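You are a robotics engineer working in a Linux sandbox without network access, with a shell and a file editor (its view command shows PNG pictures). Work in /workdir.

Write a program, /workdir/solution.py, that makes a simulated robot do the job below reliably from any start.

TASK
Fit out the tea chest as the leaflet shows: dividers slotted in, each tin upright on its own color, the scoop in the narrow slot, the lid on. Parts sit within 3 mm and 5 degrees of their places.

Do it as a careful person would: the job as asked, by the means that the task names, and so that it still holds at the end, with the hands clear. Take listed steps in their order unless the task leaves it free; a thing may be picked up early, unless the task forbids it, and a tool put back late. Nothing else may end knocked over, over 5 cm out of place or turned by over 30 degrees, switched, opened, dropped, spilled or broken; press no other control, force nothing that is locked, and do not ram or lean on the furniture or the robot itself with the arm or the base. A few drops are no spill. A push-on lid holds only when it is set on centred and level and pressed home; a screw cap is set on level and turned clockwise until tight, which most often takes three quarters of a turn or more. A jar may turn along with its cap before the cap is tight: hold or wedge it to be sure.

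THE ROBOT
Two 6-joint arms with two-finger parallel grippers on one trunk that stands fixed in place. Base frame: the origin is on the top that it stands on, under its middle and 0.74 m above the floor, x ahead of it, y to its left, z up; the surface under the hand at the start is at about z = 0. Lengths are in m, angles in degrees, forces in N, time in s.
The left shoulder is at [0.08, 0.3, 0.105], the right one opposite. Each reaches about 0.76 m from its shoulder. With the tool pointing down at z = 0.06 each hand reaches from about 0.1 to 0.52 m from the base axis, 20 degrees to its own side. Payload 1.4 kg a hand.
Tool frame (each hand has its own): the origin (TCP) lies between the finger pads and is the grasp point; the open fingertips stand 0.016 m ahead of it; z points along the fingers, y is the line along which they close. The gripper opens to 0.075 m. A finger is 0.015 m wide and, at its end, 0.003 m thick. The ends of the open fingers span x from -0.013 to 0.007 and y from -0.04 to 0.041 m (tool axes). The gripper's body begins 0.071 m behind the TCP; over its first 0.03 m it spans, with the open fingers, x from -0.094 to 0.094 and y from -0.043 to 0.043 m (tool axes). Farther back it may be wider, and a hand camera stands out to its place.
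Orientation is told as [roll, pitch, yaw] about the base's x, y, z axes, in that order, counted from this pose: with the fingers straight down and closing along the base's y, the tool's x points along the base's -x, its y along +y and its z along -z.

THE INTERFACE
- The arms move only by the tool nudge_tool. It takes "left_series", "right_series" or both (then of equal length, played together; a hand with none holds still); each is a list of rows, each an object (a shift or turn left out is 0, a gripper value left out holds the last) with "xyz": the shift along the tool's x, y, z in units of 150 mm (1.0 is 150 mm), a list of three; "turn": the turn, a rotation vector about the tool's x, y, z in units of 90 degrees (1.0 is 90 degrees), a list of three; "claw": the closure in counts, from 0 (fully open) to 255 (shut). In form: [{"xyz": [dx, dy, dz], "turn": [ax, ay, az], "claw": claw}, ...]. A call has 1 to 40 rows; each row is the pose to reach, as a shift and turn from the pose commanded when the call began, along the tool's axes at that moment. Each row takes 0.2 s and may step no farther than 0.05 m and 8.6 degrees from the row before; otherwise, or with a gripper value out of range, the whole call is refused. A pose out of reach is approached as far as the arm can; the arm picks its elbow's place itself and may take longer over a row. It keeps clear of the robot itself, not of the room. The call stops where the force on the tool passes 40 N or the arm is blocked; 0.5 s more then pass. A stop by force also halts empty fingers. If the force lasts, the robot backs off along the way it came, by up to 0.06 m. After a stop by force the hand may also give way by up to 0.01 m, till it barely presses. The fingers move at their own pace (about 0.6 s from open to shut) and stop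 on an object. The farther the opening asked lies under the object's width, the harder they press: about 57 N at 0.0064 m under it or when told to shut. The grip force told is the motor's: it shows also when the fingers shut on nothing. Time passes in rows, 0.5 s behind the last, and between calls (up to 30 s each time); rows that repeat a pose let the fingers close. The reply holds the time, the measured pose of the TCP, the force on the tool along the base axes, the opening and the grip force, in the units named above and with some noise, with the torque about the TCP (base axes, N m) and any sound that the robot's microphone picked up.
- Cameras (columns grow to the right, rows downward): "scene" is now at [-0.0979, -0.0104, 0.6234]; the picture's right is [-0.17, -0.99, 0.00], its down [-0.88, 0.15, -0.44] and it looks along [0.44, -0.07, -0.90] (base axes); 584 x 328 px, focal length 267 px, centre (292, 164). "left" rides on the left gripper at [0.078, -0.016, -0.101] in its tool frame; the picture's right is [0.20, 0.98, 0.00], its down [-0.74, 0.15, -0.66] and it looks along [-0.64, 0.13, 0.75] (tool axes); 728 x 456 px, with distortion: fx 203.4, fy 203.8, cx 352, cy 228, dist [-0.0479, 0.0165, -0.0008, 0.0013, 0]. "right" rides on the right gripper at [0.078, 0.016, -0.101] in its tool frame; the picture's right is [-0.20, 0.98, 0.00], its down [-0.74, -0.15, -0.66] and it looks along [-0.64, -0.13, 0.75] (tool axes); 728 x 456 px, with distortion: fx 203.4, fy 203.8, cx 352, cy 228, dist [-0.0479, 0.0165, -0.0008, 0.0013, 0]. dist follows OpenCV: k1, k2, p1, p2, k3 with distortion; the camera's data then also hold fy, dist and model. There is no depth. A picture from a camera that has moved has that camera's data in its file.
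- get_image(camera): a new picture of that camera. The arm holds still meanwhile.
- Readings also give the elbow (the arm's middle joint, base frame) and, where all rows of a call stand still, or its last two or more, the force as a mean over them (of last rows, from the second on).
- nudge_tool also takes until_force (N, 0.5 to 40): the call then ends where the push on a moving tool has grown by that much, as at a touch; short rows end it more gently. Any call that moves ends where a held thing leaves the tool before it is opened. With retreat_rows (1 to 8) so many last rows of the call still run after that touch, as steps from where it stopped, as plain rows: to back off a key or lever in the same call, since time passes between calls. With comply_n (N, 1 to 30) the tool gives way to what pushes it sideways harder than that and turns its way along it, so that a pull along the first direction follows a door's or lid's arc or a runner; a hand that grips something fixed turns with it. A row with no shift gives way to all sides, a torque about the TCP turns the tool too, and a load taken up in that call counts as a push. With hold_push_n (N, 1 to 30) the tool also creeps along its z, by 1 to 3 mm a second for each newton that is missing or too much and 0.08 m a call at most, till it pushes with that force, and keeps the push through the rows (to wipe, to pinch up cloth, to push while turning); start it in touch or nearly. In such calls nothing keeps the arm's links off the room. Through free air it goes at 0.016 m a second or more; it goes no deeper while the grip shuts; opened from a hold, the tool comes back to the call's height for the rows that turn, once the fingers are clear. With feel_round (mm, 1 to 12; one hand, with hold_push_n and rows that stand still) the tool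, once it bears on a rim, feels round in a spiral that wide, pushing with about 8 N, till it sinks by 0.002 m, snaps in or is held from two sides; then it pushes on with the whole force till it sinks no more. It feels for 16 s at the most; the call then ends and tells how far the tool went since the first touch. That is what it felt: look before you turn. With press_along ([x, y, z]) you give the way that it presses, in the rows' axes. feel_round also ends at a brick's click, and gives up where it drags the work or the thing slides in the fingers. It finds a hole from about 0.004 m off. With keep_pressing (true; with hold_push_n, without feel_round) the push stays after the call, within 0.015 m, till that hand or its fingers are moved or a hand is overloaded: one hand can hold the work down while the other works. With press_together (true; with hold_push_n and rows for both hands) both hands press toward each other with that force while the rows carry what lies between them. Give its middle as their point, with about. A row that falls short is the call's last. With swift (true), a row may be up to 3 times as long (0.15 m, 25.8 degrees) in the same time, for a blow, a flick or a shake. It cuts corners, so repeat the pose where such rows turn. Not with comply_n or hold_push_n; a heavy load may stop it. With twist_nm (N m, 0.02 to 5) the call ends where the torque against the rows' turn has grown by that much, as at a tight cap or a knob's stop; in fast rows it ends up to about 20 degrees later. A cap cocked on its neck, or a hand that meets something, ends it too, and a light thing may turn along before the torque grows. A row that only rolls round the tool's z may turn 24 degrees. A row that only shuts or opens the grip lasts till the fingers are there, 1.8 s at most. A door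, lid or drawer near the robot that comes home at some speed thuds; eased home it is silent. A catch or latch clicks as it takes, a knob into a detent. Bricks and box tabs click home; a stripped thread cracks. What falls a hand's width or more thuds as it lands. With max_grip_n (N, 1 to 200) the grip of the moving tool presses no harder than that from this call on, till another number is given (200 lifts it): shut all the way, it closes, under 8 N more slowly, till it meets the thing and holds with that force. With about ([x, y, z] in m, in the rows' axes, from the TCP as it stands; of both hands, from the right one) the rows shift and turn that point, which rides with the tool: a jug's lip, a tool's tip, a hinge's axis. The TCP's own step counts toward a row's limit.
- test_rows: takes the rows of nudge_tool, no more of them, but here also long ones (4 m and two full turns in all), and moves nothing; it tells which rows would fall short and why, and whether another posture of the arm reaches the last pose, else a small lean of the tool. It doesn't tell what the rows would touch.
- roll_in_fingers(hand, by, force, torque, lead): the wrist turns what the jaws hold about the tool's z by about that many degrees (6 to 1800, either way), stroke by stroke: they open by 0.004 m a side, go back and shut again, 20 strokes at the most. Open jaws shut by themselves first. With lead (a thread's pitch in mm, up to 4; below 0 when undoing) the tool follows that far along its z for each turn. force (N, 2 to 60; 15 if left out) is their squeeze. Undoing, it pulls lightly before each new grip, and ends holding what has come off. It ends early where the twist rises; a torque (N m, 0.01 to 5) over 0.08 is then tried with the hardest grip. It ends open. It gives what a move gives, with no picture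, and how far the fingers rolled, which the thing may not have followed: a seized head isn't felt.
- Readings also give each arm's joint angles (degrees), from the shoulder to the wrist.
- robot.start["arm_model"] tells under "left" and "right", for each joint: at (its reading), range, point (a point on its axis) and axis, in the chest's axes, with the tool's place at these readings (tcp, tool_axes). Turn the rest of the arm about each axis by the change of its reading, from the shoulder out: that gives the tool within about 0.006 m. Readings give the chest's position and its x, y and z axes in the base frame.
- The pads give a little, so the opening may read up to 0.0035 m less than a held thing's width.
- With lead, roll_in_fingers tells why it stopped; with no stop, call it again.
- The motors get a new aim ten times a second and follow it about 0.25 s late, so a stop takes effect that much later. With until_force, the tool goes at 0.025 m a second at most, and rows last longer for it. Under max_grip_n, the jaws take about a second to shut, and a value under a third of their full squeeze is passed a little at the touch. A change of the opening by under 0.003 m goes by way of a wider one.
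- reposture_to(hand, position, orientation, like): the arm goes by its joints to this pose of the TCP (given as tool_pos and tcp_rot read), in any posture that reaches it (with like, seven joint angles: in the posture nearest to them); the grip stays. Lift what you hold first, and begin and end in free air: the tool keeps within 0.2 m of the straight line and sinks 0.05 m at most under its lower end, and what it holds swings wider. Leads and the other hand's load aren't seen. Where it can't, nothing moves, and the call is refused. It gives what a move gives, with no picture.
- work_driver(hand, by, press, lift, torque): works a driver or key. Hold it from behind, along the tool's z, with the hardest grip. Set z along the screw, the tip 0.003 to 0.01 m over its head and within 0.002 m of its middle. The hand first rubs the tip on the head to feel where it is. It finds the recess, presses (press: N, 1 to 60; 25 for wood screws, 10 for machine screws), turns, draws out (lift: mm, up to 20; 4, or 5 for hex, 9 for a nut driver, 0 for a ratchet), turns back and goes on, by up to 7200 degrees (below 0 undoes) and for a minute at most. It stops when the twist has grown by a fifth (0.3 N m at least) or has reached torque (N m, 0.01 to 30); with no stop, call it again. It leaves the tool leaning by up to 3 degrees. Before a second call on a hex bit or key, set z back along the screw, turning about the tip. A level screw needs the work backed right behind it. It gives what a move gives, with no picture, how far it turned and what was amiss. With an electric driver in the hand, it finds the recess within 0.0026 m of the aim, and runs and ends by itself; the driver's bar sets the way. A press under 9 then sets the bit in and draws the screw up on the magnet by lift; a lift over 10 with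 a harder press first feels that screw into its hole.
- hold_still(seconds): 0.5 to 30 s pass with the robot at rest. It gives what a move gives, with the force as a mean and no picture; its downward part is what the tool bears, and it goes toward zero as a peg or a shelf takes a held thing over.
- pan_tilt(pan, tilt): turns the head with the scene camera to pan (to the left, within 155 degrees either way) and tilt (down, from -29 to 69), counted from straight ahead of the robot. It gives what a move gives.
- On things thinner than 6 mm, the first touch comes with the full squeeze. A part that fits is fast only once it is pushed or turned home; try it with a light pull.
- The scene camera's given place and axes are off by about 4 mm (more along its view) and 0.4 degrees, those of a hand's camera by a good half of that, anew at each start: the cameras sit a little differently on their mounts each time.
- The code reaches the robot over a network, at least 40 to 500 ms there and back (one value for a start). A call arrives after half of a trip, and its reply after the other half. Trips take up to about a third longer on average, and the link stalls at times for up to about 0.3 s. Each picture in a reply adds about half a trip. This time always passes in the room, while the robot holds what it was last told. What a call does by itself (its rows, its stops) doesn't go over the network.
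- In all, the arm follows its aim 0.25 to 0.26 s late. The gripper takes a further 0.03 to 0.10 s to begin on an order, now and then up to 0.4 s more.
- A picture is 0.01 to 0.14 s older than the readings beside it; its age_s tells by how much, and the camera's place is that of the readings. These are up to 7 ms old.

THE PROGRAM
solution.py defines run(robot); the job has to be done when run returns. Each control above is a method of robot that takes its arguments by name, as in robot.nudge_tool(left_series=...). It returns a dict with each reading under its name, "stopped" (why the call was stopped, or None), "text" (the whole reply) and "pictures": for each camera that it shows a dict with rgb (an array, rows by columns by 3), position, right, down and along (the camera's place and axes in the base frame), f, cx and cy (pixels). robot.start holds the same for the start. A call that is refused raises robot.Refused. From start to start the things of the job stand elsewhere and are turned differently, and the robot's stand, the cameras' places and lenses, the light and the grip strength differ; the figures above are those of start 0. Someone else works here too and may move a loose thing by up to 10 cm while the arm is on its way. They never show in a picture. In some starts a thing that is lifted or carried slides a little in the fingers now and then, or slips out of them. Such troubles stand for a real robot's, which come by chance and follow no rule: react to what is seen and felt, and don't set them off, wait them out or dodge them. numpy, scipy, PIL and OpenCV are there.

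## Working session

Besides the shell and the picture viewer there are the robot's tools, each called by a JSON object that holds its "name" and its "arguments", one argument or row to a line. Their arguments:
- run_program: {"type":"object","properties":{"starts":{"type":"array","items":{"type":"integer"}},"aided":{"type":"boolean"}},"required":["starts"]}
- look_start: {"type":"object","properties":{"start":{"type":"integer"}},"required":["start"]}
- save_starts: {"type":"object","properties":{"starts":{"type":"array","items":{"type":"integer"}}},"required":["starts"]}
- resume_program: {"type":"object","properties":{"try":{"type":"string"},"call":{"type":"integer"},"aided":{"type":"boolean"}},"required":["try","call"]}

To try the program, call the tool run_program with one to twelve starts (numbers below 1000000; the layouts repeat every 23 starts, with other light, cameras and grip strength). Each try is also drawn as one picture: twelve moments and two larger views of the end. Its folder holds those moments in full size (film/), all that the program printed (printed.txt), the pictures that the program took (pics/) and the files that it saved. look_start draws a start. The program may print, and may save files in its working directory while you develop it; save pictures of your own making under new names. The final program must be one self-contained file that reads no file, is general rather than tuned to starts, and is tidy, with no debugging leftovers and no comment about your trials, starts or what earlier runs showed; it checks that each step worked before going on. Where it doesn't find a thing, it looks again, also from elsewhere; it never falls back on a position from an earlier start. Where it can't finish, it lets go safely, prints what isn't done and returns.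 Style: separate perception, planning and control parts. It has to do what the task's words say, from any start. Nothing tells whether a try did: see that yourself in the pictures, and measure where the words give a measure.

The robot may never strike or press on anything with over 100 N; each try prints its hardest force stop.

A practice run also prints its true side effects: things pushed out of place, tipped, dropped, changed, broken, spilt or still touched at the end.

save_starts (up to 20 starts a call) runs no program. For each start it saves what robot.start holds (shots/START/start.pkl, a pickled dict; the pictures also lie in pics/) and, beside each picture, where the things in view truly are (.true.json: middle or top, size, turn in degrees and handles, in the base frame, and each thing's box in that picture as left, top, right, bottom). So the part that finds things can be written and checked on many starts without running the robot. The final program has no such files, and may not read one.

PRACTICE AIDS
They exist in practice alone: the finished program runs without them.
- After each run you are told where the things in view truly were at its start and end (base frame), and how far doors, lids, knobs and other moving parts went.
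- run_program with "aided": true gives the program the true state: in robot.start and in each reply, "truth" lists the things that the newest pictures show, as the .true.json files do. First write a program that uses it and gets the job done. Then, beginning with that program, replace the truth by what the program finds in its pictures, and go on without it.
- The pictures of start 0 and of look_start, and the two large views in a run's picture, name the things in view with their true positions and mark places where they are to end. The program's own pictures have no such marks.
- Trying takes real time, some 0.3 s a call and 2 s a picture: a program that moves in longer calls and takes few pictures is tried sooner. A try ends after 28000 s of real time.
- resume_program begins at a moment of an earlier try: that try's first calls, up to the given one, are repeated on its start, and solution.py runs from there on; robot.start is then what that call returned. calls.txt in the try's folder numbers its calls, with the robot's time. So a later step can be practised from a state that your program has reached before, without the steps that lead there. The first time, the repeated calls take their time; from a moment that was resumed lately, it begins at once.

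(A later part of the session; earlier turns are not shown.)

```bash
cd /workdir; cat src/2_perception.py src/2b_eyes.py
```

```text
# ======================================================================================
# Perception
# ======================================================================================

Fit = namedtuple("Fit", "pose support points")


class View:
    """A picture with its camera.  Its colours are counted relative to the table's."""

    TABLE = grid(np.arange(0.0, 0.52, 0.008), np.arange(-0.6, 0.6, 0.008), [0.0])

    def __init__(self, picture):
        axes = np.array([picture["right"], picture["down"], picture["along"]], float).T
        self.pose = pose(nearest_rotation(axes), picture["position"])
        self.focal = np.array([picture["f"], picture.get("fy", picture["f"])], float)
        self.centre = np.array([picture["cx"], picture["cy"]], float)
        self.distortion = picture.get("dist", [0.0] * 5)
        self.rgb = cv2.GaussianBlur(np.asarray(picture["rgb"], np.float32), (0, 0), 0.6)
        self.size = np.array(self.rgb.shape[1::-1])
        self.blocked = np.zeros(self.rgb.shape[:2], np.uint8)
        self._maps = {}

    def rays(self, points):
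        """Undistorted picture coordinates of points, and their depths."""
        local = carry(inverse(self.pose), points)
        return local[..., :2] / np.maximum(local[..., 2:], 1e-3), local[..., 2]

    def pixels(self, points):
        flat = np.clip(self.rays(points)[0], -4, 4)
        x, y = flat[..., 0], flat[..., 1]
        k1, k2, p1, p2, k3 = self.distortion
        r2 = x * x + y * y
        gain = 1 + r2 * (k1 + r2 * (k2 + r2 * k3))
        bent = np.stack([x * gain + 2 * p1 * x * y + p2 * (r2 + 2 * x * x),
                         y * gain + p1 * (r2 + 2 * y * y) + 2 * p2 * x * y], -1)
        return bent * self.focal + self.centre

    def shows(self, points, blocked=None):
        """Which points lie in the picture and aren't behind something that was marked."""
        pixels = np.rint(self.pixels(points)).astype(int)
        inside = ((pixels >= 3) & (pixels < self.size - 3)).all(-1) & (self.rays(points)[1] > 0.02)
        pixels = np.clip(pixels, 0, self.size - 1)
        blocked = self.blocked if blocked is None else blocked
        return inside & (blocked[pixels[..., 1], pixels[..., 0]] == 0)

    def apart(self, shape, a, b):
        """By how many pixels a shape's edges differ between two poses, on average."""
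        points = np.vstack([shape.edges, lump_outlines(self, shape, a)])[:, :3]
        points = points[self.shows(carry(a, points))]
        gaps = np.linalg.norm(self.pixels(carry(a, points)) - self.pixels(carry(b, points)), axis=1)
        return gaps.mean() if len(gaps) else 0.0

    def covered(self, bodies, margin=2):
        """The blocked pixels, together with those near the outlines of convex bodies."""
        blocked = self.blocked.copy()
        for points in bodies:
            points = points[self.rays(points)[1] > 0.005]
            if len(points) < 3:
                continue
            hull = points[cv2.convexHull(self.rays(points)[0].astype(np.float32), returnPoints=False)[:, 0]]
            shares = np.linspace(0, 1, 6, endpoint=False)[:, None]
            rim = hull[:, None] + shares * (np.roll(hull, -1, 0) - hull)[:, None]
            outline = np.clip(self.pixels(rim.reshape(-1, 3)), -4000, 4000).round().astype(np.int32)
            cv2.fillPoly(blocked, [outline], 1)
            cv2.polylines(blocked, [outline], True, 1, 2 * margin + 1)
        return blocked

    def block_hand(self, tool, opening, margin=4):
        pieces = finger_pieces(opening) + [corners(HAND_BODY), corners(HAND_MOTOR)]
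        self.blocked = self.covered([carry(tool, piece) for piece in pieces], margin)

    @cached_property
    def relative(self):
        spots = np.rint(self.pixels(self.TABLE[self.shows(self.TABLE)])).astype(int)
        colours = self.rgb[spots[:, 1], spots[:, 0]] if len(spots) > 50 else self.rgb.reshape(-1, 3)
        return (self.rgb + 8) / (np.median(colours, 0).astype(np.float32) + 8)

    def likeness(self, name):
        """A picture of how much each pixel looks like a colour or a material."""
        if not self._maps:
            logs = np.log(self.relative)
            a, b, light = logs[..., 0] - logs[..., 1], logs[..., 2] - logs[..., 1], logs.mean(2)
            neutral = ramp(a, 0.06, -0.01) * ramp(a, -0.32, -0.22) * ramp(b, -0.02, 0.06) * ramp(b, 0.42, 0.3)
            self._maps = {
                "red": ramp(a, 0.25, 0.5) * ramp(b, 0.45, 0.3),
                "green": ramp(a, -0.2, -0.4) * ramp(b, 0.12, -0.02),
                "blue": ramp(b - a, 0.45, 0.75) * ramp(a, 0.0, -0.15) * ramp(b, 0.1, 0.25),
                "yellow": ramp(b, -0.3, -0.55) * ramp(a, 0.25, 0.15) * ramp(a, -0.25, -0.15),
                "purple": ramp(b, 0.28, 0.5) * ramp(a, -0.02, 0.1),
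                "black": neutral * ramp(light, -0.2, -0.45),
                "bright": ramp(light, -0.6, 0.4),
                "white": neutral * ramp(light, -0.2, 0.1),
                "warm": ramp(a - b, -0.15, 0.45) * ramp(a, 0.45, 0.3) * ramp(a, -0.3, -0.15),
                "walnut": ramp(a, 0.03, 0.12) * ramp(light, -0.15, -0.4) * ramp(a, 0.55, 0.4),
                "maple": ramp(light, -0.1, 0.25) * ramp(b, 0.05, -0.03) * ramp(b, -0.35, -0.25)
                * ramp(a, 0.14, 0.08) * ramp(a, -0.14, -0.08),
                "table": ramp(np.hypot(a, b), 0.16, 0.08) * ramp(light, -0.6, -0.35),
            }
        return self._maps[name]


def hidden_by(solids, points, eye, slack=0.0004):
    """Which points are hidden from the eye by boxes."""
    if not len(solids) or not len(points):
        return np.zeros(len(points), bool)
    way = eye - points
    way = np.where(np.abs(way) < 1e-9, 1e-9, way)[:, None]
    a = (solids[:, 0] + slack - points[:, None]) / way
    b = (solids[:, 1] - slack - points[:, None]) / way
    enter, leave = np.minimum(a, b).max(2), np.maximum(a, b).min(2)
    return ((leave > np.maximum(enter, 0)) & (enter < 1)).any(1)


def lump_outlines(view, shape, frame, spacing=0.003):
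    """Edge samples along the outer outline of a shape's lumps, in the shape's frame."""
    hulls = []
    for points, _ in shape.lumps:
        flat = view.rays(carry(frame, points))[0].astype(np.float32)
        order = cv2.convexHull(flat, returnPoints=False)[:, 0]
        hulls.append((points[order], flat[order]))
    found = [np.zeros((0, 13))]
    for i, (points, tint) in enumerate(shape.lumps):
        if tint is None:
            continue
        rim = np.vstack([hulls[i][0], hulls[i][0][:1]])
        lengths = np.linalg.norm(np.diff(rim, axis=0), axis=1)
        ends = np.cumsum(lengths)
        marks = np.arange(spacing / 2, ends[-1], spacing)
        piece = np.searchsorted(ends, marks)
        along = (rim[piece + 1] - rim[piece]) / lengths[piece, None]
        places = rim[piece + 1] - (ends[piece] - marks)[:, None] * along
        keep = np.ones(len(places), bool)
        flat = view.rays(carry(frame, places))[0]
        for other, (_, outline) in enumerate(hulls):
            if other != i:
                keep &= [cv2.pointPolygonTest(outline, (float(x), float(y)), True) < -0.008 for x, y in flat]
        found.append(np.hstack([places, along, points.mean(0) - places,
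                                np.tile(np.r_[tint, 1], (len(places), 1))])[keep])
    return np.vstack(found)


def match_edges(view, edges, frame, radius):
    """Looks across each edge sample for the edge in the picture.  Gives the pixel found, the
    edge's normal there and its contrast."""
    places = carry(frame, edges[:, :3])
    here = view.pixels(places)
    tangent = view.pixels(places + 1e-4 * edges[:, 3:6] @ frame[:3, :3].T) - here
    length = np.linalg.norm(tangent, axis=1, keepdims=True)
    tangent /= length + 1e-12
    normal = tangent[:, ::-1] * [-1, 1]
    side = view.pixels(places + 1e-4 * edges[:, 6:9] @ frame[:3, :3].T) - here
    normal *= np.where((side * normal).sum(1) < 0, -1, 1)[:, None]

    steps = np.arange(-radius - 1, radius + 1.01, 0.5)
    profile = 0
    for offset in (-1, 0, 1):
        spots = ((here + offset * tangent)[:, None] + steps[:, None] * normal[:, None]).astype(np.float32)
        profile = profile + cv2.remap(view.relative, spots, None, cv2.INTER_CUBIC) / 3
    profile = np.einsum("nsc,nc->ns", profile, edges[:, 9:12])
    profile = np.where(edges[:, 9:12].max(1, keepdims=True) > 0, np.maximum(profile, 0), profile)
    slope, steps = profile[:, 2:] - profile[:, :-2], steps[1:-1]
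    slope = np.where(edges[:, 12:] > 0, slope, np.abs(slope))
    peak = (slope[:, 1:-1] >= slope[:, :-2]) & (slope[:, 1:-1] > slope[:, 2:])
    merit = np.sqrt(np.maximum(slope[:, 1:-1], 0)) * np.exp(-0.5 * (steps[1:-1] / radius) ** 2)
    best, rows = np.argmax(merit * peak, 1) + 1, np.arange(len(edges))
    a, b, c = slope[rows, best - 1], slope[rows, best], slope[rows, best + 1]
    offsets = steps[best] + 0.25 * np.clip((a - c) / np.minimum(a - 2 * b + c, -1e-9), -1, 1)
    return here + offsets[:, None] * normal, normal, b * peak[rows, best - 1]


def fit_shape(view, shape, guess, spread, radii=(6, 4, 2.5, 1.5, 1.5), pivot=None, start=None,
              blocked=None, walls=None):
    """Moves a shape till its edges lie on those in the picture.

    spread holds how far it may be from the guess (three shifts, three turns, in the axes of the
    pivot); start is the first such offset to try; walls, a pose with boxes, may hide edges.
    The support of the result is the share of the visible edges that were found in place, with
    those that run along each of the shape's axes counting alike.
    """
    pivot = guess if pivot is None else pivot
    stiffness = np.diag(1 / np.square(spread))
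    offset = np.zeros(6) if start is None else np.array(start, float)
    link, eye = inverse(pivot) @ guess, view.pose[:3, 3]

    def placed():
        return pivot @ pose(turn(offset[3:]), offset[:3]) @ link

    for radius in radii:
        frame = placed()
        edges = shape.edges[~hidden_by(shape.solids, shape.edges[:, :3], carry(inverse(frame), eye))]
        edges = np.vstack([edges, lump_outlines(view, shape, frame)])
        places = carry(frame, edges[:, :3])
        seen = view.shows(places, blocked)
        if walls is not None:
            back = inverse(walls[0])
            seen &= ~hidden_by(walls[1], carry(back, places), carry(back, eye))
        if seen.sum() < 12:
            return Fit(guess, 0.0, 0)
        edges, places = edges[seen], places[seen]
        found, normal, contrast = match_edges(view, edges, frame, radius)
        trust = ramp(contrast, 0.015, 0.1)
        here = view.pixels(places)
        pull = np.stack([((view.pixels(places + 1e-5 * axis) - here) * normal).sum(1) / 1e-5
                         for axis in pivot[:3, :3].T], 1)
        arms = carry(inverse(pivot), places) - offset[:3]
        jacobian = np.hstack([pull, np.cross(arms, pull)])
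        misfit = ((here - found) * normal).sum(1)
        for scale in (0.8, 0.5, 0.35, 0.35):
            weight = trust / (1 + (misfit / (scale * radius)) ** 2) ** 2 / (0.3 * radius) ** 2
            change = -np.linalg.solve(jacobian.T @ (jacobian * weight[:, None]) + stiffness,
                                      jacobian.T @ (weight * misfit) + stiffness @ offset)
            offset += change
            misfit += jacobian @ change
    agreeing = (np.abs(misfit) < 0.7) & (contrast > 0.03)
    runs = np.abs(edges[:, 3:6]).argmax(1)
    return Fit(placed(), np.average(agreeing, weights=np.minimum(1, 30 / np.bincount(runs)[runs])), agreeing.sum())


def scan(view, pattern, area, step, yaws, count=3, blocked=None, taken=()):
    """Slides a pattern over an area of the table (least and greatest x and y).  A pattern lists
    likenesses, each with a weight and the spots where it's expected.  Gives the best scores
    with their poses, away from the places that are taken by obstacles."""
    pad = int(max(np.hypot(*points.T[:2]).max() for _, _, points in pattern) / step) + 2
    xs, ys = (np.arange(low - pad * step, high + (pad + 0.5) * step, step) for low, high in area)
    sights, layers = {}, []
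    for name, weight, points in pattern:
        levels = np.round(points[:, 2] / 0.002) * 0.002
        for z in np.unique(levels):
            if z not in sights:
                plane = grid(xs, ys, [z]).reshape(len(xs), len(ys), 3)
                sights[z] = view.pixels(plane).astype(np.float32), view.shows(plane, blocked)
            layer = np.where(sights[z][1], cv2.remap(view.likeness(name), sights[z][0], None, cv2.INTER_LINEAR),
                             np.float32(0.3))
            layers.append((layer * np.float32(weight / len(points)), points[levels == z]))
    rows, columns = len(xs) - 2 * pad, len(ys) - 2 * pad
    scores = np.zeros((len(yaws), rows, columns), np.float32)
    for score, yaw in zip(scores, yaws):
        for layer, points in layers:
            for i, j in np.rint(carry(upright(yaw=yaw), points)[:, :2] / step).astype(int) + pad:
                score += layer[i:i + rows, j:j + columns]
    room = distance_to(taken, grid(xs[pad:-pad], ys[pad:-pad], [0.004])).reshape(rows, columns)
    scores[:, room < 0.012] = -np.inf
    peaks, near = [], int(0.012 / step) + 1
    for _ in range(count):
        k, i, j = np.unravel_index(scores.argmax(), scores.shape)
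        peaks.append((float(scores[k, i, j]), upright(xs[i + pad], ys[j + pad], 0, yaws[k])))
        alike = np.cos(np.asarray(yaws) - yaws[k]) > np.cos(25 * DEG)
        scores[alike, max(i - near, 0):i + near, max(j - near, 0):j + near] = -np.inf
    return peaks


TABLE_AREA = ((0.0, 0.72), (-0.78, 0.75))

# Ways in which a part may have moved in the fingers: along the tool's x and z, and in pitch.
SWINGS = [(0, 0, pitch) for pitch in (0, 3, -3, 7, -7, 12, -12)]
SLIDES = [(0, 0, 0), (0, 0.005, 0), (0, 0, 7), (0, 0, -7), (0.005, 0, 0), (-0.005, 0, 0), (0, -0.004, 0),
          (0, 0.005, 7), (0, 0.005, -7), (0, 0.01, 0), (0, 0, 14), (0, 0, -14)]
# How far a thing may be from its supposed pose if it stands on the table.
STANDING = [0.004, 0.004, 0.0001, 0.05 * DEG, 0.05 * DEG, 2 * DEG]
# Shifts that help a fit off edges which only look like the right ones.
STEPS = [(0, 0), (0.007, 0), (-0.007, 0), (0.014, 0), (-0.014, 0), (0, 0.007), (0, -0.007)]


def around(frame, reach):
    return [(middle - reach, middle + reach) for middle in frame[:2, 3]]


def merit(fit):
    return fit.points * fit.support ** 2


def stood_up(frame, height):
    """The upright pose on the table that keeps a thing's point at that height in place."""
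    return upright(*carry(frame, height * Z)[:2], 0, yaw_of(frame))


class Calibration:
    """A Kalman filter for the offsets of an arm's joint readings, and for the chest's x, y and yaw
    as that arm finds them.  It learns from things that stand level on the table, and from seeing
    the same chest out of different postures."""

    DRIFT = np.diag(np.r_[np.radians([0.01, 0.04, 0.04, 0.1, 0.1, 0.04]), 0.0002, 0.0002, 0.05 * DEG] ** 2)

    def __init__(self, linkage):
        self.linkage, self.state = linkage, np.zeros(9)
        self.doubt = np.diag(np.r_[np.radians([0.7, 1, 1, 2, 2, 3.5]), 1, 1, 1] ** 2)

    @property
    def offsets(self):
        return self.state[:6]

    @property
    def chest(self):
        return upright(*self.state[6:8], 0, self.state[8])

    def expect_chest(self, frame, reach):
        self.state[6:] = *frame[:2, 3], yaw_of(frame)
        self.doubt[6:], self.doubt[:, 6:] = 0, 0
        self.doubt[6:, 6:] = np.diag(np.square([reach, reach, reach / 0.4]))

    def learn(self, reading, in_tool, errors):
        """Takes in a thing's pose in the tool frame.  The errors are those of its height and lean,
        and for the chest also those of its place and yaw."""
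        def misfit(state):
            seen = self.linkage.tool(reading + state[:6]) @ in_tool
            yaw = yaw_of(upright(yaw=-state[8]) @ seen)
            return np.r_[seen[2, 3], seen[:2, 2], carry(seen, RIM * Z)[:2] - state[6:8], yaw][:len(noise)]

        noise = np.diag(np.repeat(errors, [1, 2, 2, 1][:len(errors)]) ** 2)
        self.doubt += self.DRIFT
        for _ in range(2):
            now = misfit(self.state)
            slopes = np.array([misfit(self.state + 1e-4 * unit) - now for unit in np.eye(9)]).T / 1e-4
            spread = slopes @ self.doubt @ slopes.T + noise
            if now[3:] @ np.linalg.solve(spread[3:, 3:], now[3:]) < 18:
                gain = self.doubt @ slopes.T @ np.linalg.inv(spread)
                self.state = self.state - gain @ now
                self.doubt -= gain @ slopes @ self.doubt
                break
            self.expect_chest(self.linkage.tool(reading + self.offsets) @ in_tool, 0.1)


class Eyes:
    """Takes pictures, finds the things in them and keeps the workplace up to date."""

    def __init__(self, robot, arms, workplace):
        self.robot, self.arms, self.workplace = robot, arms, workplace
        self.mounts = {side: self.find_mount(arm) for side, arm in arms.items()}
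        self.overview = None

    def picture(self, camera):
        return View(self.robot.get_image(camera=camera)["pictures"][camera])

    def find_mount(self, arm):
        """Measures where the camera sits on the hand, by the open fingers in its picture."""
        view = View(self.robot.start["pictures"][arm.name])
        view.relative = np.log(view.relative)      # the fingers are dark
        fit = fit_shape(view, finger_shape(arm.side), arm.tool, [0.002] * 3 + [0.25 * DEG] * 3,
                        (8, 5, 3, 2, 1.5), view.pose)
        return inverse(fit.pose if fit.support > 0.5 else arm.tool) @ view.pose

    def block_robot(self, view, skip=None):
        bodies = [np.vstack([circle(0.042, z, 12) for z in (0, 0.03)]),
                  np.vstack([circle(0.018, z, 12) for z in (0, 0.42)])]
        for arm in self.arms.values():
            if arm is not skip:
                bodies += arm.linkage.bodies(arm.joints, arm.width)
            if arm.part is not None:
                bodies += arm.part.bodies(arm.tool @ arm.held)
        view.blocked = view.covered(bodies, 1)

    def scene_view(self, pan):
        self.robot.pan_tilt(pan=pan, tilt=57)
        view = self.picture("scene")
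        self.block_robot(view)
        return view

    def hand_view(self, arm):
        view = self.picture(arm.name)
        view.pose = arm.tool @ self.mounts[arm.side]
        view.block_hand(arm.tool, arm.width)
        return view

    def is_held(self, thing):
        return any(thing is arm.part for arm in self.arms.values())

    # ---- finding things roughly

    def sightings(self, view, thing, area=TABLE_AREA, step=0.003, count=1, blocked=None):
        """The best scores of a thing's pattern, with their poses, where no other thing stands."""
        taken = [(other.pose, other.blocks) for other in self.workplace.others(thing)
                 if other not in thing.contents and not self.is_held(other)]
        return scan(view, thing.pattern, area, step, thing.yaws, count, blocked, taken)

    def best_sighting(self, view, thing):
        """Like sightings, for the whole table; places that were tried in vain count for less."""
        return max(((score - 0.2 * sum(gap_between(frame, place)[0] < 0.03 for place in thing.refuted), frame)
                    for score, frame in self.sightings(view, thing, count=1 + 4 * len(thing.refuted))),
                   key=lambda sighting: sighting[0])

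    def find_leaflets(self, view):
        avoid = []
        for _ in range(3):
            leaflet = Leaflet()
            score, leaflet.pose = scan(view, leaflet.pattern, ((0.3, 0.65), (-1.0, 1.1)), 0.005, leaflet.yaws,
                                       1, taken=avoid)[0]
            if score > 0.35:
                self.workplace.leaflets.append(leaflet)
                avoid.append((leaflet.pose, np.array([block(box(-0.4, 0.4, -0.42, 0.42, 0, 0.1))])))

    def keep_overview(self, view):
        """Keeps a scene picture, with the known things marked, to tell where the table is bare."""
        view.blocked = view.covered([thing.outline(thing.pose) for thing in self.workplace.others()], 4)
        self.overview = view

    def is_bare(self, points):
        view = self.overview
        spots = np.rint(view.pixels(points[view.shows(points)])).astype(int)
        return (view.likeness("table")[spots[:, 1], spots[:, 0]] < 0.4).sum() < 0.2 * len(points)

    def check_neighbours(self, view, thing):
        """Looks whether the loose things near a thing still stand where they did."""
        for other in self.workplace.others(thing):
            near = np.linalg.norm(other.pose[:2, 3] - thing.pose[:2, 3]) < 0.25
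            if near and not self.is_held(other) and self.workplace.holder(other) is other \
                    and not isinstance(other, Leaflet):
                score, frame = self.sightings(view, other, around(other.pose, 0.12))[0]
                if score > other.sure and gap_between(frame, other.pose)[0] > 0.007:
                    other.move_to(other.alike(frame))

    # ---- measuring them

    def hiding(self, view, thing):
        """The pixels in which a thing may be hidden by others."""
        eye, holder, bodies = view.pose[:3, 3], self.workplace.holder(thing), []
        for other in self.workplace.others(thing):
            nearer = np.linalg.norm(other.pose[:2, 3] - eye[:2]) < np.linalg.norm(thing.pose[:2, 3] - eye[:2])
            if other is holder or other in holder.contents:
                if isinstance(other, Tin) and (nearer or not isinstance(thing, Tin)):
                    bodies.append(carry(other.pose, np.vstack([circle(TIN_RADIUS, z, 16)
                                                               for z in (0.035, TIN_HEIGHT)])))
            elif self.is_held(other) or nearer:
                bodies += other.bodies(other.pose)
        return view.covered(bodies, 3)

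    def in_sight(self, arm, tool, thing):
        """How many of a thing's edge samples the camera would see past the hand and its load."""
        view = View(self.robot.start["pictures"][arm.name])
        view.pose = tool @ self.mounts[arm.side]
        view.block_hand(tool, arm.width)
        view.blocked = view.covered(arm.part.bodies(tool @ arm.held), 3)
        places = thing.shape.edges[:, :3]
        return view.shows(carry(thing.pose, places[places[:, 2] > LEDGE - 0.001])).sum()

    def measure(self, view, thing, reach):
        """The best fit of a thing's shape, within a reach of the place where it is thought to be."""
        blocked, shape = self.hiding(view, thing), thing.shape

        def best_fit(guesses):
            return max((fit_shape(view, shape, guess, [0.006] * 3 + [2 * DEG] * 3, blocked=blocked)
                        for guess in guesses), key=merit)

        if not reach:
            return best_fit([thing.pose])
        sightings = self.sightings(view, thing, around(thing.pose, reach), 0.002, 5, blocked)
        fit = best_fit([thing.pose] + [frame for score, frame in sightings if score > 0.5 * thing.sure])
        fit = best_fit([fit.pose @ upright(*step, yaw=yaw) for step in STEPS for yaw in thing.lookalikes])
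        return fit._replace(pose=thing.alike(fit.pose))

    def locate(self, arm, view, thing, reaches=(0, 0.04, 0.13)):
        """Measures a thing that stands on the table, and with it the arm's errors.  Gives the
        thing's pose as seen, which is exact with respect to the hand."""
        fit = Fit(thing.pose, 0, 0)
        for reach in reaches:
            fit = max(fit, self.measure(view, thing, reach), key=merit)
            distance, angle = gap_between(fit.pose, thing.pose)
            if fit.support > (0.6 if distance < 0.003 else 0.7):
                break
        enough = 0.45 if distance < 0.005 and angle < 10 * DEG else thing.enough
        if fit.support < enough or fit.points < 20 or lean_of(fit.pose) > 9 * DEG:
            raise Lost(thing)
        in_tool = inverse(arm.tool) @ fit.pose
        arm.calibration.learn(arm.reading, in_tool, thing.errors)
        view.pose = arm.tool @ self.mounts[arm.side]
        if arm.part is not None:
            arm.part.pose = arm.tool @ arm.held
        seen = arm.tool @ in_tool
        thing.move_to(stood_up(seen, thing.top))
        if isinstance(thing, (Tin, Scoop, Divider)):      # too small to tell their own distance well
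            thing.pose = seen = fit_shape(view, thing.shape, thing.pose, STANDING,
                                          blocked=self.hiding(view, thing)).pose
            e = inverse(seen) @ arm.tool @ in_tool  #DBG
            print("      free vs standing", (e[:3, 3] * 1000).round(1), np.degrees(turn_of(e)).round(1))  #DBG
        return seen

    def locate_within(self, view, part, holder, seen):
        """Measures a part that stands in the chest or the rest, which was seen at a pose."""
        guess = seen @ inverse(holder.pose) @ part.pose
        fit = fit_shape(view, part.shape, guess, part.leeway, (4, 2.5, 1.5, 1.5), blocked=self.hiding(view, part),
                        walls=(seen, holder.shape.solids))
        view.items.append((part.shape, inverse(view.pose) @ fit.pose))  #DBG
        e = inverse(seen @ holder.contents[part]) @ fit.pose  #DBG
        print(f"    [{view.name}] {part.name} within sup {fit.support:.2f} n {fit.points}", (e[:3, 3] * 1000).round(2), np.degrees(turn_of(e)).round(1))  #DBG
        return fit

    def locate_part(self, arm, view, part):
        """Measures a part wherever it stands.  Gives its pose and that of its holder, as seen."""
        holder = self.workplace.holder(part)
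        if holder is part:
            return (self.locate(arm, view, part),) * 2
        if isinstance(part, Lid):
            frame = arm.calibration.chest
            fit = max((self.measure(view, part, reach) for reach in (0, 0.01)), key=merit)
        else:
            frame = self.locate(arm, view, holder)
            fit = self.locate_within(view, part, holder, frame)
        if fit.support < 0.4:
            raise Lost(holder)
        part.pose = holder.pose @ inverse(frame) @ fit.pose
        return fit.pose, frame

    def locate_held(self, arm, view):
        """Looks whether the part has swung between the pads or slid along them, and if so
        measures it anew.  It takes clearer signs to believe in a slide."""
        part, chest = arm.part, self.workplace.chest
        before, pads = arm.tool @ arm.held, arm.tool @ pose(position=0.006 * Z)
        walls = None if chest.pose is None else (chest.pose, chest.walls)

        def best_fit(give, starts):
            return max((fit_shape(view, part.shape, before, give, (4, 2.5, 1.5, 1.5), pads,
                                  np.array([x, 0, z, 0, pitch * DEG, 0]), walls=walls)
                        for x, z, pitch in starts), key=merit)

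        fit = fit_shape(view, part.shape, before, 0.05 * part.give, (1.5,), pads, walls=walls)
        tries = 1 if fit.support > 0.62 else None
        options = [(best_fit(part.give * [0.08, 1, 0.08, 1, 1, 1], SWINGS[:tries]), 0.08),
                   (best_fit(part.give, SLIDES[:tries]), 0.15)]
        print(f"    [{view.name}] held {fit.support:.2f}", *[f"| {o.support:.2f} n {o.points} {((inverse(pads) @ o.pose @ inverse(before) @ pads)[:3, 3] * 1000).round(1)} {np.degrees(turn_of(inverse(pads) @ o.pose @ inverse(before) @ pads)).round(1)}" for o, _ in options])  #DBG
        for option, gain in options:
            if option.support > fit.support + gain and view.apart(part.shape, fit.pose, option.pose) > part.jitter:
                fit, arm.held = option, inverse(arm.tool) @ option.pose
                print("     MOVED", gain)  #DBG
        part.pose = arm.tool @ arm.held
        return fit.support > 0.3
```

```bash
cd /workdir; cat src/3_planning.py
```

```text
# ======================================================================================
# Planning
# ======================================================================================

CLEAR_HEIGHT = 0.077      # over all loose things, wherever they stand
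RELEASE = 0.005       # the fingers open by this much to let go in the chest
AWKWARD = 2.0      # the cost of a move from which a better one is sought

Leg = namedtuple("Leg", "side start end")
Grasp = namedtuple("Grasp", "cost tool")


class Linkage:
    """Kinematics of the left (side 1) or right (side -1) arm.  Its joints are the swing, the
    shoulder, the elbow, and the wrist's pitch, yaw and roll; arrays hold one posture a row."""

    UPPER, FORE, CRANK, LINK = 0.264, 0.25224, 13.76 * DEG, 0.074
    TIP = np.array([0.044, 0, 0.1664])
    LOW, HIGH = np.radians([[-135, -80, 28, -88, -88, -118], [135, 110, 165, 88, 88, 118]])

    def __init__(self, side):
        self.side = side
        self.base = np.array([0.06, 0.3 * side, 0.105])
        self.parked = self.aloft(128 * DEG * side)

    @staticmethod
    def aloft(swing):
        """A posture in which the arm can swing over everything on the table."""
        return np.r_[swing, np.radians([24, 54, 72, 0, 0])]

    def skeleton(self, joints):
        """The places of shoulder, elbow, wrist and the hand's root."""
        swing, shoulder, elbow, pitch = joints.T[:4, :, None]
        out = np.cos(swing) * X + np.sin(swing) * Y
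        places = [self.base + 0.02 * out]
        for length, angle in ((self.UPPER, shoulder), (self.FORE, shoulder + elbow - self.CRANK),
                              (self.LINK, shoulder + elbow + pitch)):
            places.append(places[-1] + length * (np.sin(angle) * out + np.cos(angle) * Z))
        return places

    def tools(self, joints):
        wrist = np.column_stack([joints[:, 1:4].sum(1), joints[:, 4:]])
        rotation = (Rotation.from_euler("z", joints[:, :1]) * Rotation.from_euler("YXZ", wrist)).as_matrix()
        tools = np.tile(np.eye(4), (len(joints), 1, 1))
        tools[:, :3, :3] = rotation
        tools[:, :3, 3] = self.skeleton(joints)[3] + rotation @ self.TIP
        return tools

    def postures(self, tools):
        root = tools[:, :3, 3] - tools[:, :3, :3] @ self.TIP - self.base
        swing = np.arctan2(root[:, 1], root[:, 0])
        wrist = turn(-swing[:, None] * Z) @ tools[:, :3, :3]
        slope = np.arctan2(wrist[:, 0, 2], wrist[:, 2, 2]) % (2 * np.pi)
        out = np.hypot(root[:, 0], root[:, 1]) - 0.02 - self.LINK * np.sin(slope)
        up = root[:, 2] - self.LINK * np.cos(slope)
        bend = np.arccos(np.clip((out ** 2 + up ** 2 - self.UPPER ** 2 - self.FORE ** 2)
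                                 / (2 * self.UPPER * self.FORE), -1, 1))
        shoulder = np.arctan2(out, up) - np.arctan2(self.FORE * np.sin(bend),
                                                    self.UPPER + self.FORE * np.cos(bend))
        elbow = bend + self.CRANK
        return np.column_stack([swing, shoulder, elbow, slope - shoulder - elbow,
                                -np.arcsin(np.clip(wrist[:, 1, 2], -1, 1)),
                                np.arctan2(wrist[:, 1, 0], wrist[:, 1, 1])])

    def tool(self, joints):
        return self.tools(joints[None])[0]

    def posture(self, tool):
        return self.postures(tool[None])[0]

    def bodies(self, joints, opening):
        """The corner points of convex bodies that enclose the arm."""
        places = [self.base - 0.06 * Z] + [place[0] for place in self.skeleton(joints[None])]
        ball = np.vstack([circle(0.044, 0, 8), circle(0.03, 0.034, 6), circle(0.03, -0.034, 6)])
        hand = finger_pieces(opening) + [corners(solid) for solid in (HAND_BODY, HAND_MOTOR, HAND_CAMERA)]
        return ([np.vstack([a + ball, b + ball]) for a, b in zip(places, places[1:])]
                + [carry(self.tool(joints), points) for points in hand])

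    def leeway(self, joints):
        """How far the joints stay from the ends of their ranges."""
        return np.minimum(joints - self.LOW, self.HIGH - joints).min(-1)

    def raised(self, joints, height):
        """The posture with the tool that much higher, pitched outward if it has to be."""
        tools = np.tile(shifted(self.tool(joints), height * Z), (20, 1, 1))
        axis = np.sin(joints[0]) * X - np.cos(joints[0]) * Y
        tools[:, :3, :3] = turn(np.arange(20)[:, None] * 3 * DEG * axis) @ tools[:, :3, :3]
        options = self.postures(tools)
        fine = self.leeway(options) > min(5 * DEG, self.leeway(joints) - DEG)
        return options[fine.argmax()] if fine.any() else joints - [0, height / 0.5, 0, 0, 0, 0]


def distance_to(obstacles, points):
    """How far points are from the nearest block (up to 0.1).  An obstacle is a pose with blocks."""
    flat = points.reshape(-1, 3)
    result = np.full(len(flat), 0.1)
    for frame, blocks in obstacles:
        local = carry(inverse(frame), flat)
        near = np.flatnonzero(((local > (blocks[:, :3] - blocks[:, 3:6]).min(0) - 0.07)
                               & (local < (blocks[:, :3] + blocks[:, 3:6]).max(0) + 0.07)).all(1))
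        excess = np.abs(local[near, None] - blocks[:, :3]) - blocks[:, 3:6]
        flank = excess[..., :2] + blocks[:, 6:]
        flank = np.linalg.norm(np.maximum(flank, 0), axis=-1) + np.minimum(flank.max(-1), 0) - blocks[:, 6]
        gap = np.hypot(np.maximum(flank, 0), np.maximum(excess[..., 2], 0))
        gap += np.minimum(np.maximum(flank, excess[..., 2]), 0)
        result[near] = np.minimum(result[near], gap.min(1))
    return result.reshape(points.shape[:-1])


def spread_over(tools, points):
    """Points of the tool frame at each of several tool poses."""
    return points @ tools[:, :3, :3].transpose(0, 2, 1) + tools[:, None, :3, 3]


def arm_balls(linkage, joints):
    """Points along the upper arm, and along the forearm and wrist."""
    shoulder, elbow, wrist, root = (place[:, None] for place in linkage.skeleton(joints))
    shares = np.linspace(0, 1, 9)[:, None]
    return shoulder + shares * (elbow - shoulder), np.hstack([elbow + shares * (wrist - elbow), root])


def clearances(linkage, joints, opening, obstacles, load=None):
    """For each posture, the free room round the fingers and round the rest of the arm.  A load
    (points in the tool frame) counts with the fingers."""
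    tools = linkage.tools(joints)
    obstacles = obstacles + TRUNK
    fingers = finger_points(opening)
    fingers = spread_over(tools, fingers if load is None else np.vstack([fingers, load]))
    body = spread_over(tools, HAND_POINTS)
    upper, fore = arm_balls(linkage, joints)
    to_upper = np.linalg.norm(body[:, :, None] - upper[:, None], axis=-1).min((1, 2)) - ARM_RADIUS
    return distance_to(obstacles, fingers).min(1), np.min(
        [distance_to(obstacles, body).min(1), body[..., 2].min(1) - 0.02, to_upper,
         distance_to(obstacles, fore).min(1) - ARM_RADIUS], 0)


def grasp_options(linkage, frame, turns, grips, opening, rise, obstacles):
    """For each grip, the cheapest way to hold a part at a pose and to come and go from above.
    The part looks the same after each of the turns.  A way that can't be taken costs infinity."""
    tools = np.array([frame @ upright(yaw=yaw) for yaw in turns])[:, None] @ grips
    low = tools.reshape(-1, 4, 4)
    high = low.copy()
    high[:, 2, 3] += rise
    joints = linkage.postures(np.vstack([low, high])).reshape(2, -1, 6)
    leeway = linkage.leeway(joints).min(0)
    cost = np.full(len(low), np.inf)
    fine = np.flatnonzero(leeway > 2.5 * DEG)
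    if len(fine):
        fingers, body = (room.reshape(2, -1).min(0) for room in
                         clearances(linkage, joints[:, fine].reshape(-1, 6), opening, obstacles))
        cost[fine] = np.where((fingers < 0.0005) | (body < 0.003), np.inf,
                              4 * ramp(leeway[fine], 11 * DEG, 2.5 * DEG) ** 2
                              + 4 * ramp(fingers, 0.009, 0) ** 2 + 5 * ramp(body, 0.03, 0) ** 2
                              + 0.1 * joints[0, fine, 5] ** 2 + 0.5 * joints[0, fine, 4] ** 2
                              + ramp(joints[0, fine, 2], 60 * DEG, 30 * DEG))
    cost = cost.reshape(len(turns), len(grips))
    return [Grasp(cost[best, i], tools[best, i]) for i, best in enumerate(cost.argmin(0))]


class Planner:
    """Chooses arms, grips and paths among the things of a workplace."""

    def __init__(self, workplace, is_bare):
        self.workplace, self.is_bare = workplace, is_bare
        self.linkages = {side: Linkage(side) for side in (1, -1)}

    def opening(self, part):
        """How wide the fingers come to a part where it now stands."""
        hemmed_in = part in self.workplace.chest.contents and isinstance(part, (Tin, Scoop))
        return part.width + RELEASE if hemmed_in else part.opening

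    def table_options(self, side, part, frame, grips, turns=None):
        """The ways to take a part from, or set it down at, a place."""
        return grasp_options(self.linkages[side], frame, turns or part.turns, grips, self.opening(part),
                             part.rise, self.workplace.obstacles(part))

    def seat_options(self, side, part, grips):
        """The ways to set a part into its place in the chest.  A hand that leans far has a poor view."""
        options = grasp_options(self.linkages[side], self.workplace.chest.pose @ part.seat, part.turns, grips,
                                part.width + RELEASE, part.depth + 0.012, self.workplace.obstacles(part))
        return [Grasp(cost + 6 * ramp(-np.arcsin(tool[2, 0]), 16 * DEG, 36 * DEG), tool) for cost, tool in options]

    def free_spots(self, part):
        """Places between the arms where a part can be set down, the roomiest first."""
        obstacles, spots = self.workplace.obstacles(part) + TRUNK, []
        for x, y, _ in grid(np.arange(0.12, 0.47, 0.04), np.arange(-0.42, 0.2, 0.04), [0]):
            for yaw in [0] if isinstance(part, Tin) else np.radians(range(0, 360 // len(part.turns), 30)):
                outline = part.outline(upright(x, y, 0, yaw))
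                room = distance_to(obstacles, outline).min()
                if room > 0.02 and self.is_bare(outline * [1, 1, 0]):
                    spots.append((min(room, 0.05) - 0.03 * np.hypot(x - 0.28, y), upright(x, y, 0, yaw)))
        spots = [spot for _, spot in sorted(spots, key=lambda entry: -entry[0])]
        return spots[::max(1, len(spots) // 60)]

    @staticmethod
    def best_leg(costs, starts, ends):
        """The least cost of a move between two sets of options, with its arm and both tool poses."""
        cost, side, i = min((starts[side][i].cost + ends[side][i].cost + costs[i], side, i)
                            for side in starts for i in range(len(costs)))
        return cost, side, starts[side][i].tool, ends[side][i].tool

    def next_leg(self, part, holder=None, held=None):
        """The next move of a part, which the arm on one side may already hold: to the chest (its
        end is then None), or first to a tool pose over the table, to be taken anew from there."""
        if holder is None:
            grips, costs = part.grips, part.grip_costs
            starts = {side: self.table_options(side, part, part.pose, grips) for side in self.linkages}
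        else:
            grips, costs, starts = inverse(held)[None], [0], {holder: [Grasp(0, None)]}
        least, side, start, _ = self.best_leg(costs, starts, {side: self.seat_options(side, part, grips)
                                                              for side in starts})
        leg = Leg(side, start, None)
        if least > (AWKWARD if holder is None else 2 * AWKWARD) + part.relay_cost:
            ends = {side: self.seat_options(side, part, part.grips) for side in self.linkages}
            floor = min(option.cost for options in ends.values() for option in options) + part.relay_cost
            for spot in self.free_spots(part):
                first, side, start, end = self.best_leg(costs, starts, {
                    side: self.table_options(side, part, spot, grips) for side in starts})
                if first + floor < least:
                    here = {side: self.table_options(side, part, spot, part.grips) for side in self.linkages}
                    cost = first + self.best_leg(part.grip_costs, here, ends)[0] + part.relay_cost
                    if cost < least:
                        least, leg = cost, Leg(side, start, end)
                    if least < floor + AWKWARD:
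                        break
        print("  plan", part.name, leg.side, "relay" if leg.end is not None else "", round(least, 2))  #DBG
        if not np.isfinite(least):
            raise Setback(f"no arm can bring the {part.name} to its place")
        return leg

    def resting_place(self, side, part, held):
        """A tool pose at which a held part can be left on the table."""
        best = min((self.table_options(side, part, spot, inverse(held)[None])[0] for spot in self.free_spots(part)),
                   key=lambda option: option.cost, default=Grasp(np.inf, None))
        if not np.isfinite(best.cost):
            raise Setback(f"there is no room to set the {part.name} down")
        return best.tool

    def is_clear(self, side, joints, opening, load=None, skip=None):
        linkage = self.linkages[side]
        room = clearances(linkage, joints[None], opening, self.workplace.obstacles(skip), load)
        return linkage.leeway(joints) > 2 * DEG and np.min(room) > 0.012

    def path(self, side, start, goal, opening, load=None, skip=None):
        """Postures that lead from start to goal, no higher than it takes to stay clear."""
        linkage, obstacles = self.linkages[side], self.workplace.obstacles(skip)
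        low = np.vstack([finger_points(opening)[:16], HAND_POINTS, np.zeros((0, 3)) if load is None else load])
        best = -np.inf, None
        for height, arch in ((0, 0), (0.025, 0), (0.05, 0), (0.05, 8), (0.08, 0), (0.08, 10),
                             (0.12, 10), (0.12, 22), (0.16, 30)):
            a, b = (linkage.raised(end, height) if height else end for end in (start, goal))
            lift = np.array([0, -arch * DEG, 0, 0, 0, 0])
            joints = paced(linkage, [start, a, 0.75 * a + 0.25 * b + lift, 0.25 * a + 0.75 * b + lift, b, goal],
                           0.012)
            tools = linkage.tools(joints)
            room = np.minimum(*clearances(linkage, joints, opening, obstacles, load))
            heights = spread_over(tools, low)[..., 2].min(1)
            wanted_room, wanted_height = 0.022, CLEAR_HEIGHT
            for end in (0, -1):
                way = tools[:, :3, 3] - tools[end, :3, 3]
                wanted_room = np.minimum(wanted_room, room[end] - 0.002 + 0.3 * np.linalg.norm(way, axis=1))
                wanted_height = np.minimum(wanted_height, heights[end] - 0.008 + 2 * np.hypot(*way.T[:2]))
            merit = min((room - wanted_room).min(), 0.2 * (heights - wanted_height).min())
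            best = max(best, (merit - (linkage.leeway(joints).min() < 0), joints), key=lambda option: option[0])
            if best[0] >= 0:
                break
        print("  path merit", round(best[0], 4), height, arch) if best[0] < 0 else None  #DBG
        return best[1]


def paced(linkage, postures, stride):
    """Postures along a chain of postures, a stride apart or less, that start and end gently."""
    postures = np.asarray(postures)
    marks = np.linspace(0, len(postures) - 1, max(80, 4 * len(postures)))
    dense = np.column_stack([np.interp(marks, np.arange(len(postures)), joint) for joint in postures.T])
    travel = np.linalg.norm(np.diff(linkage.tools(dense)[:, :3, 3], axis=0), axis=1) / stride
    change = np.diff(dense, axis=0)
    turning = np.abs(np.column_stack([change[:, 0], change[:, 1:4].sum(1), change[:, 4:]])).sum(1) / (8 * DEG)
    effort = np.r_[0, np.cumsum(np.max([travel, turning, np.abs(change).max(1) / (8 * DEG)], 0) + 1e-9)]
    steps = np.r_[0, 0.5, np.ones(max(0, int(np.ceil(effort[-1] - 1)))), 0.5]
    shares = np.cumsum(steps) / steps.sum()
    return np.column_stack([np.interp(shares * effort[-1], effort, joint) for joint in dense.T])
```

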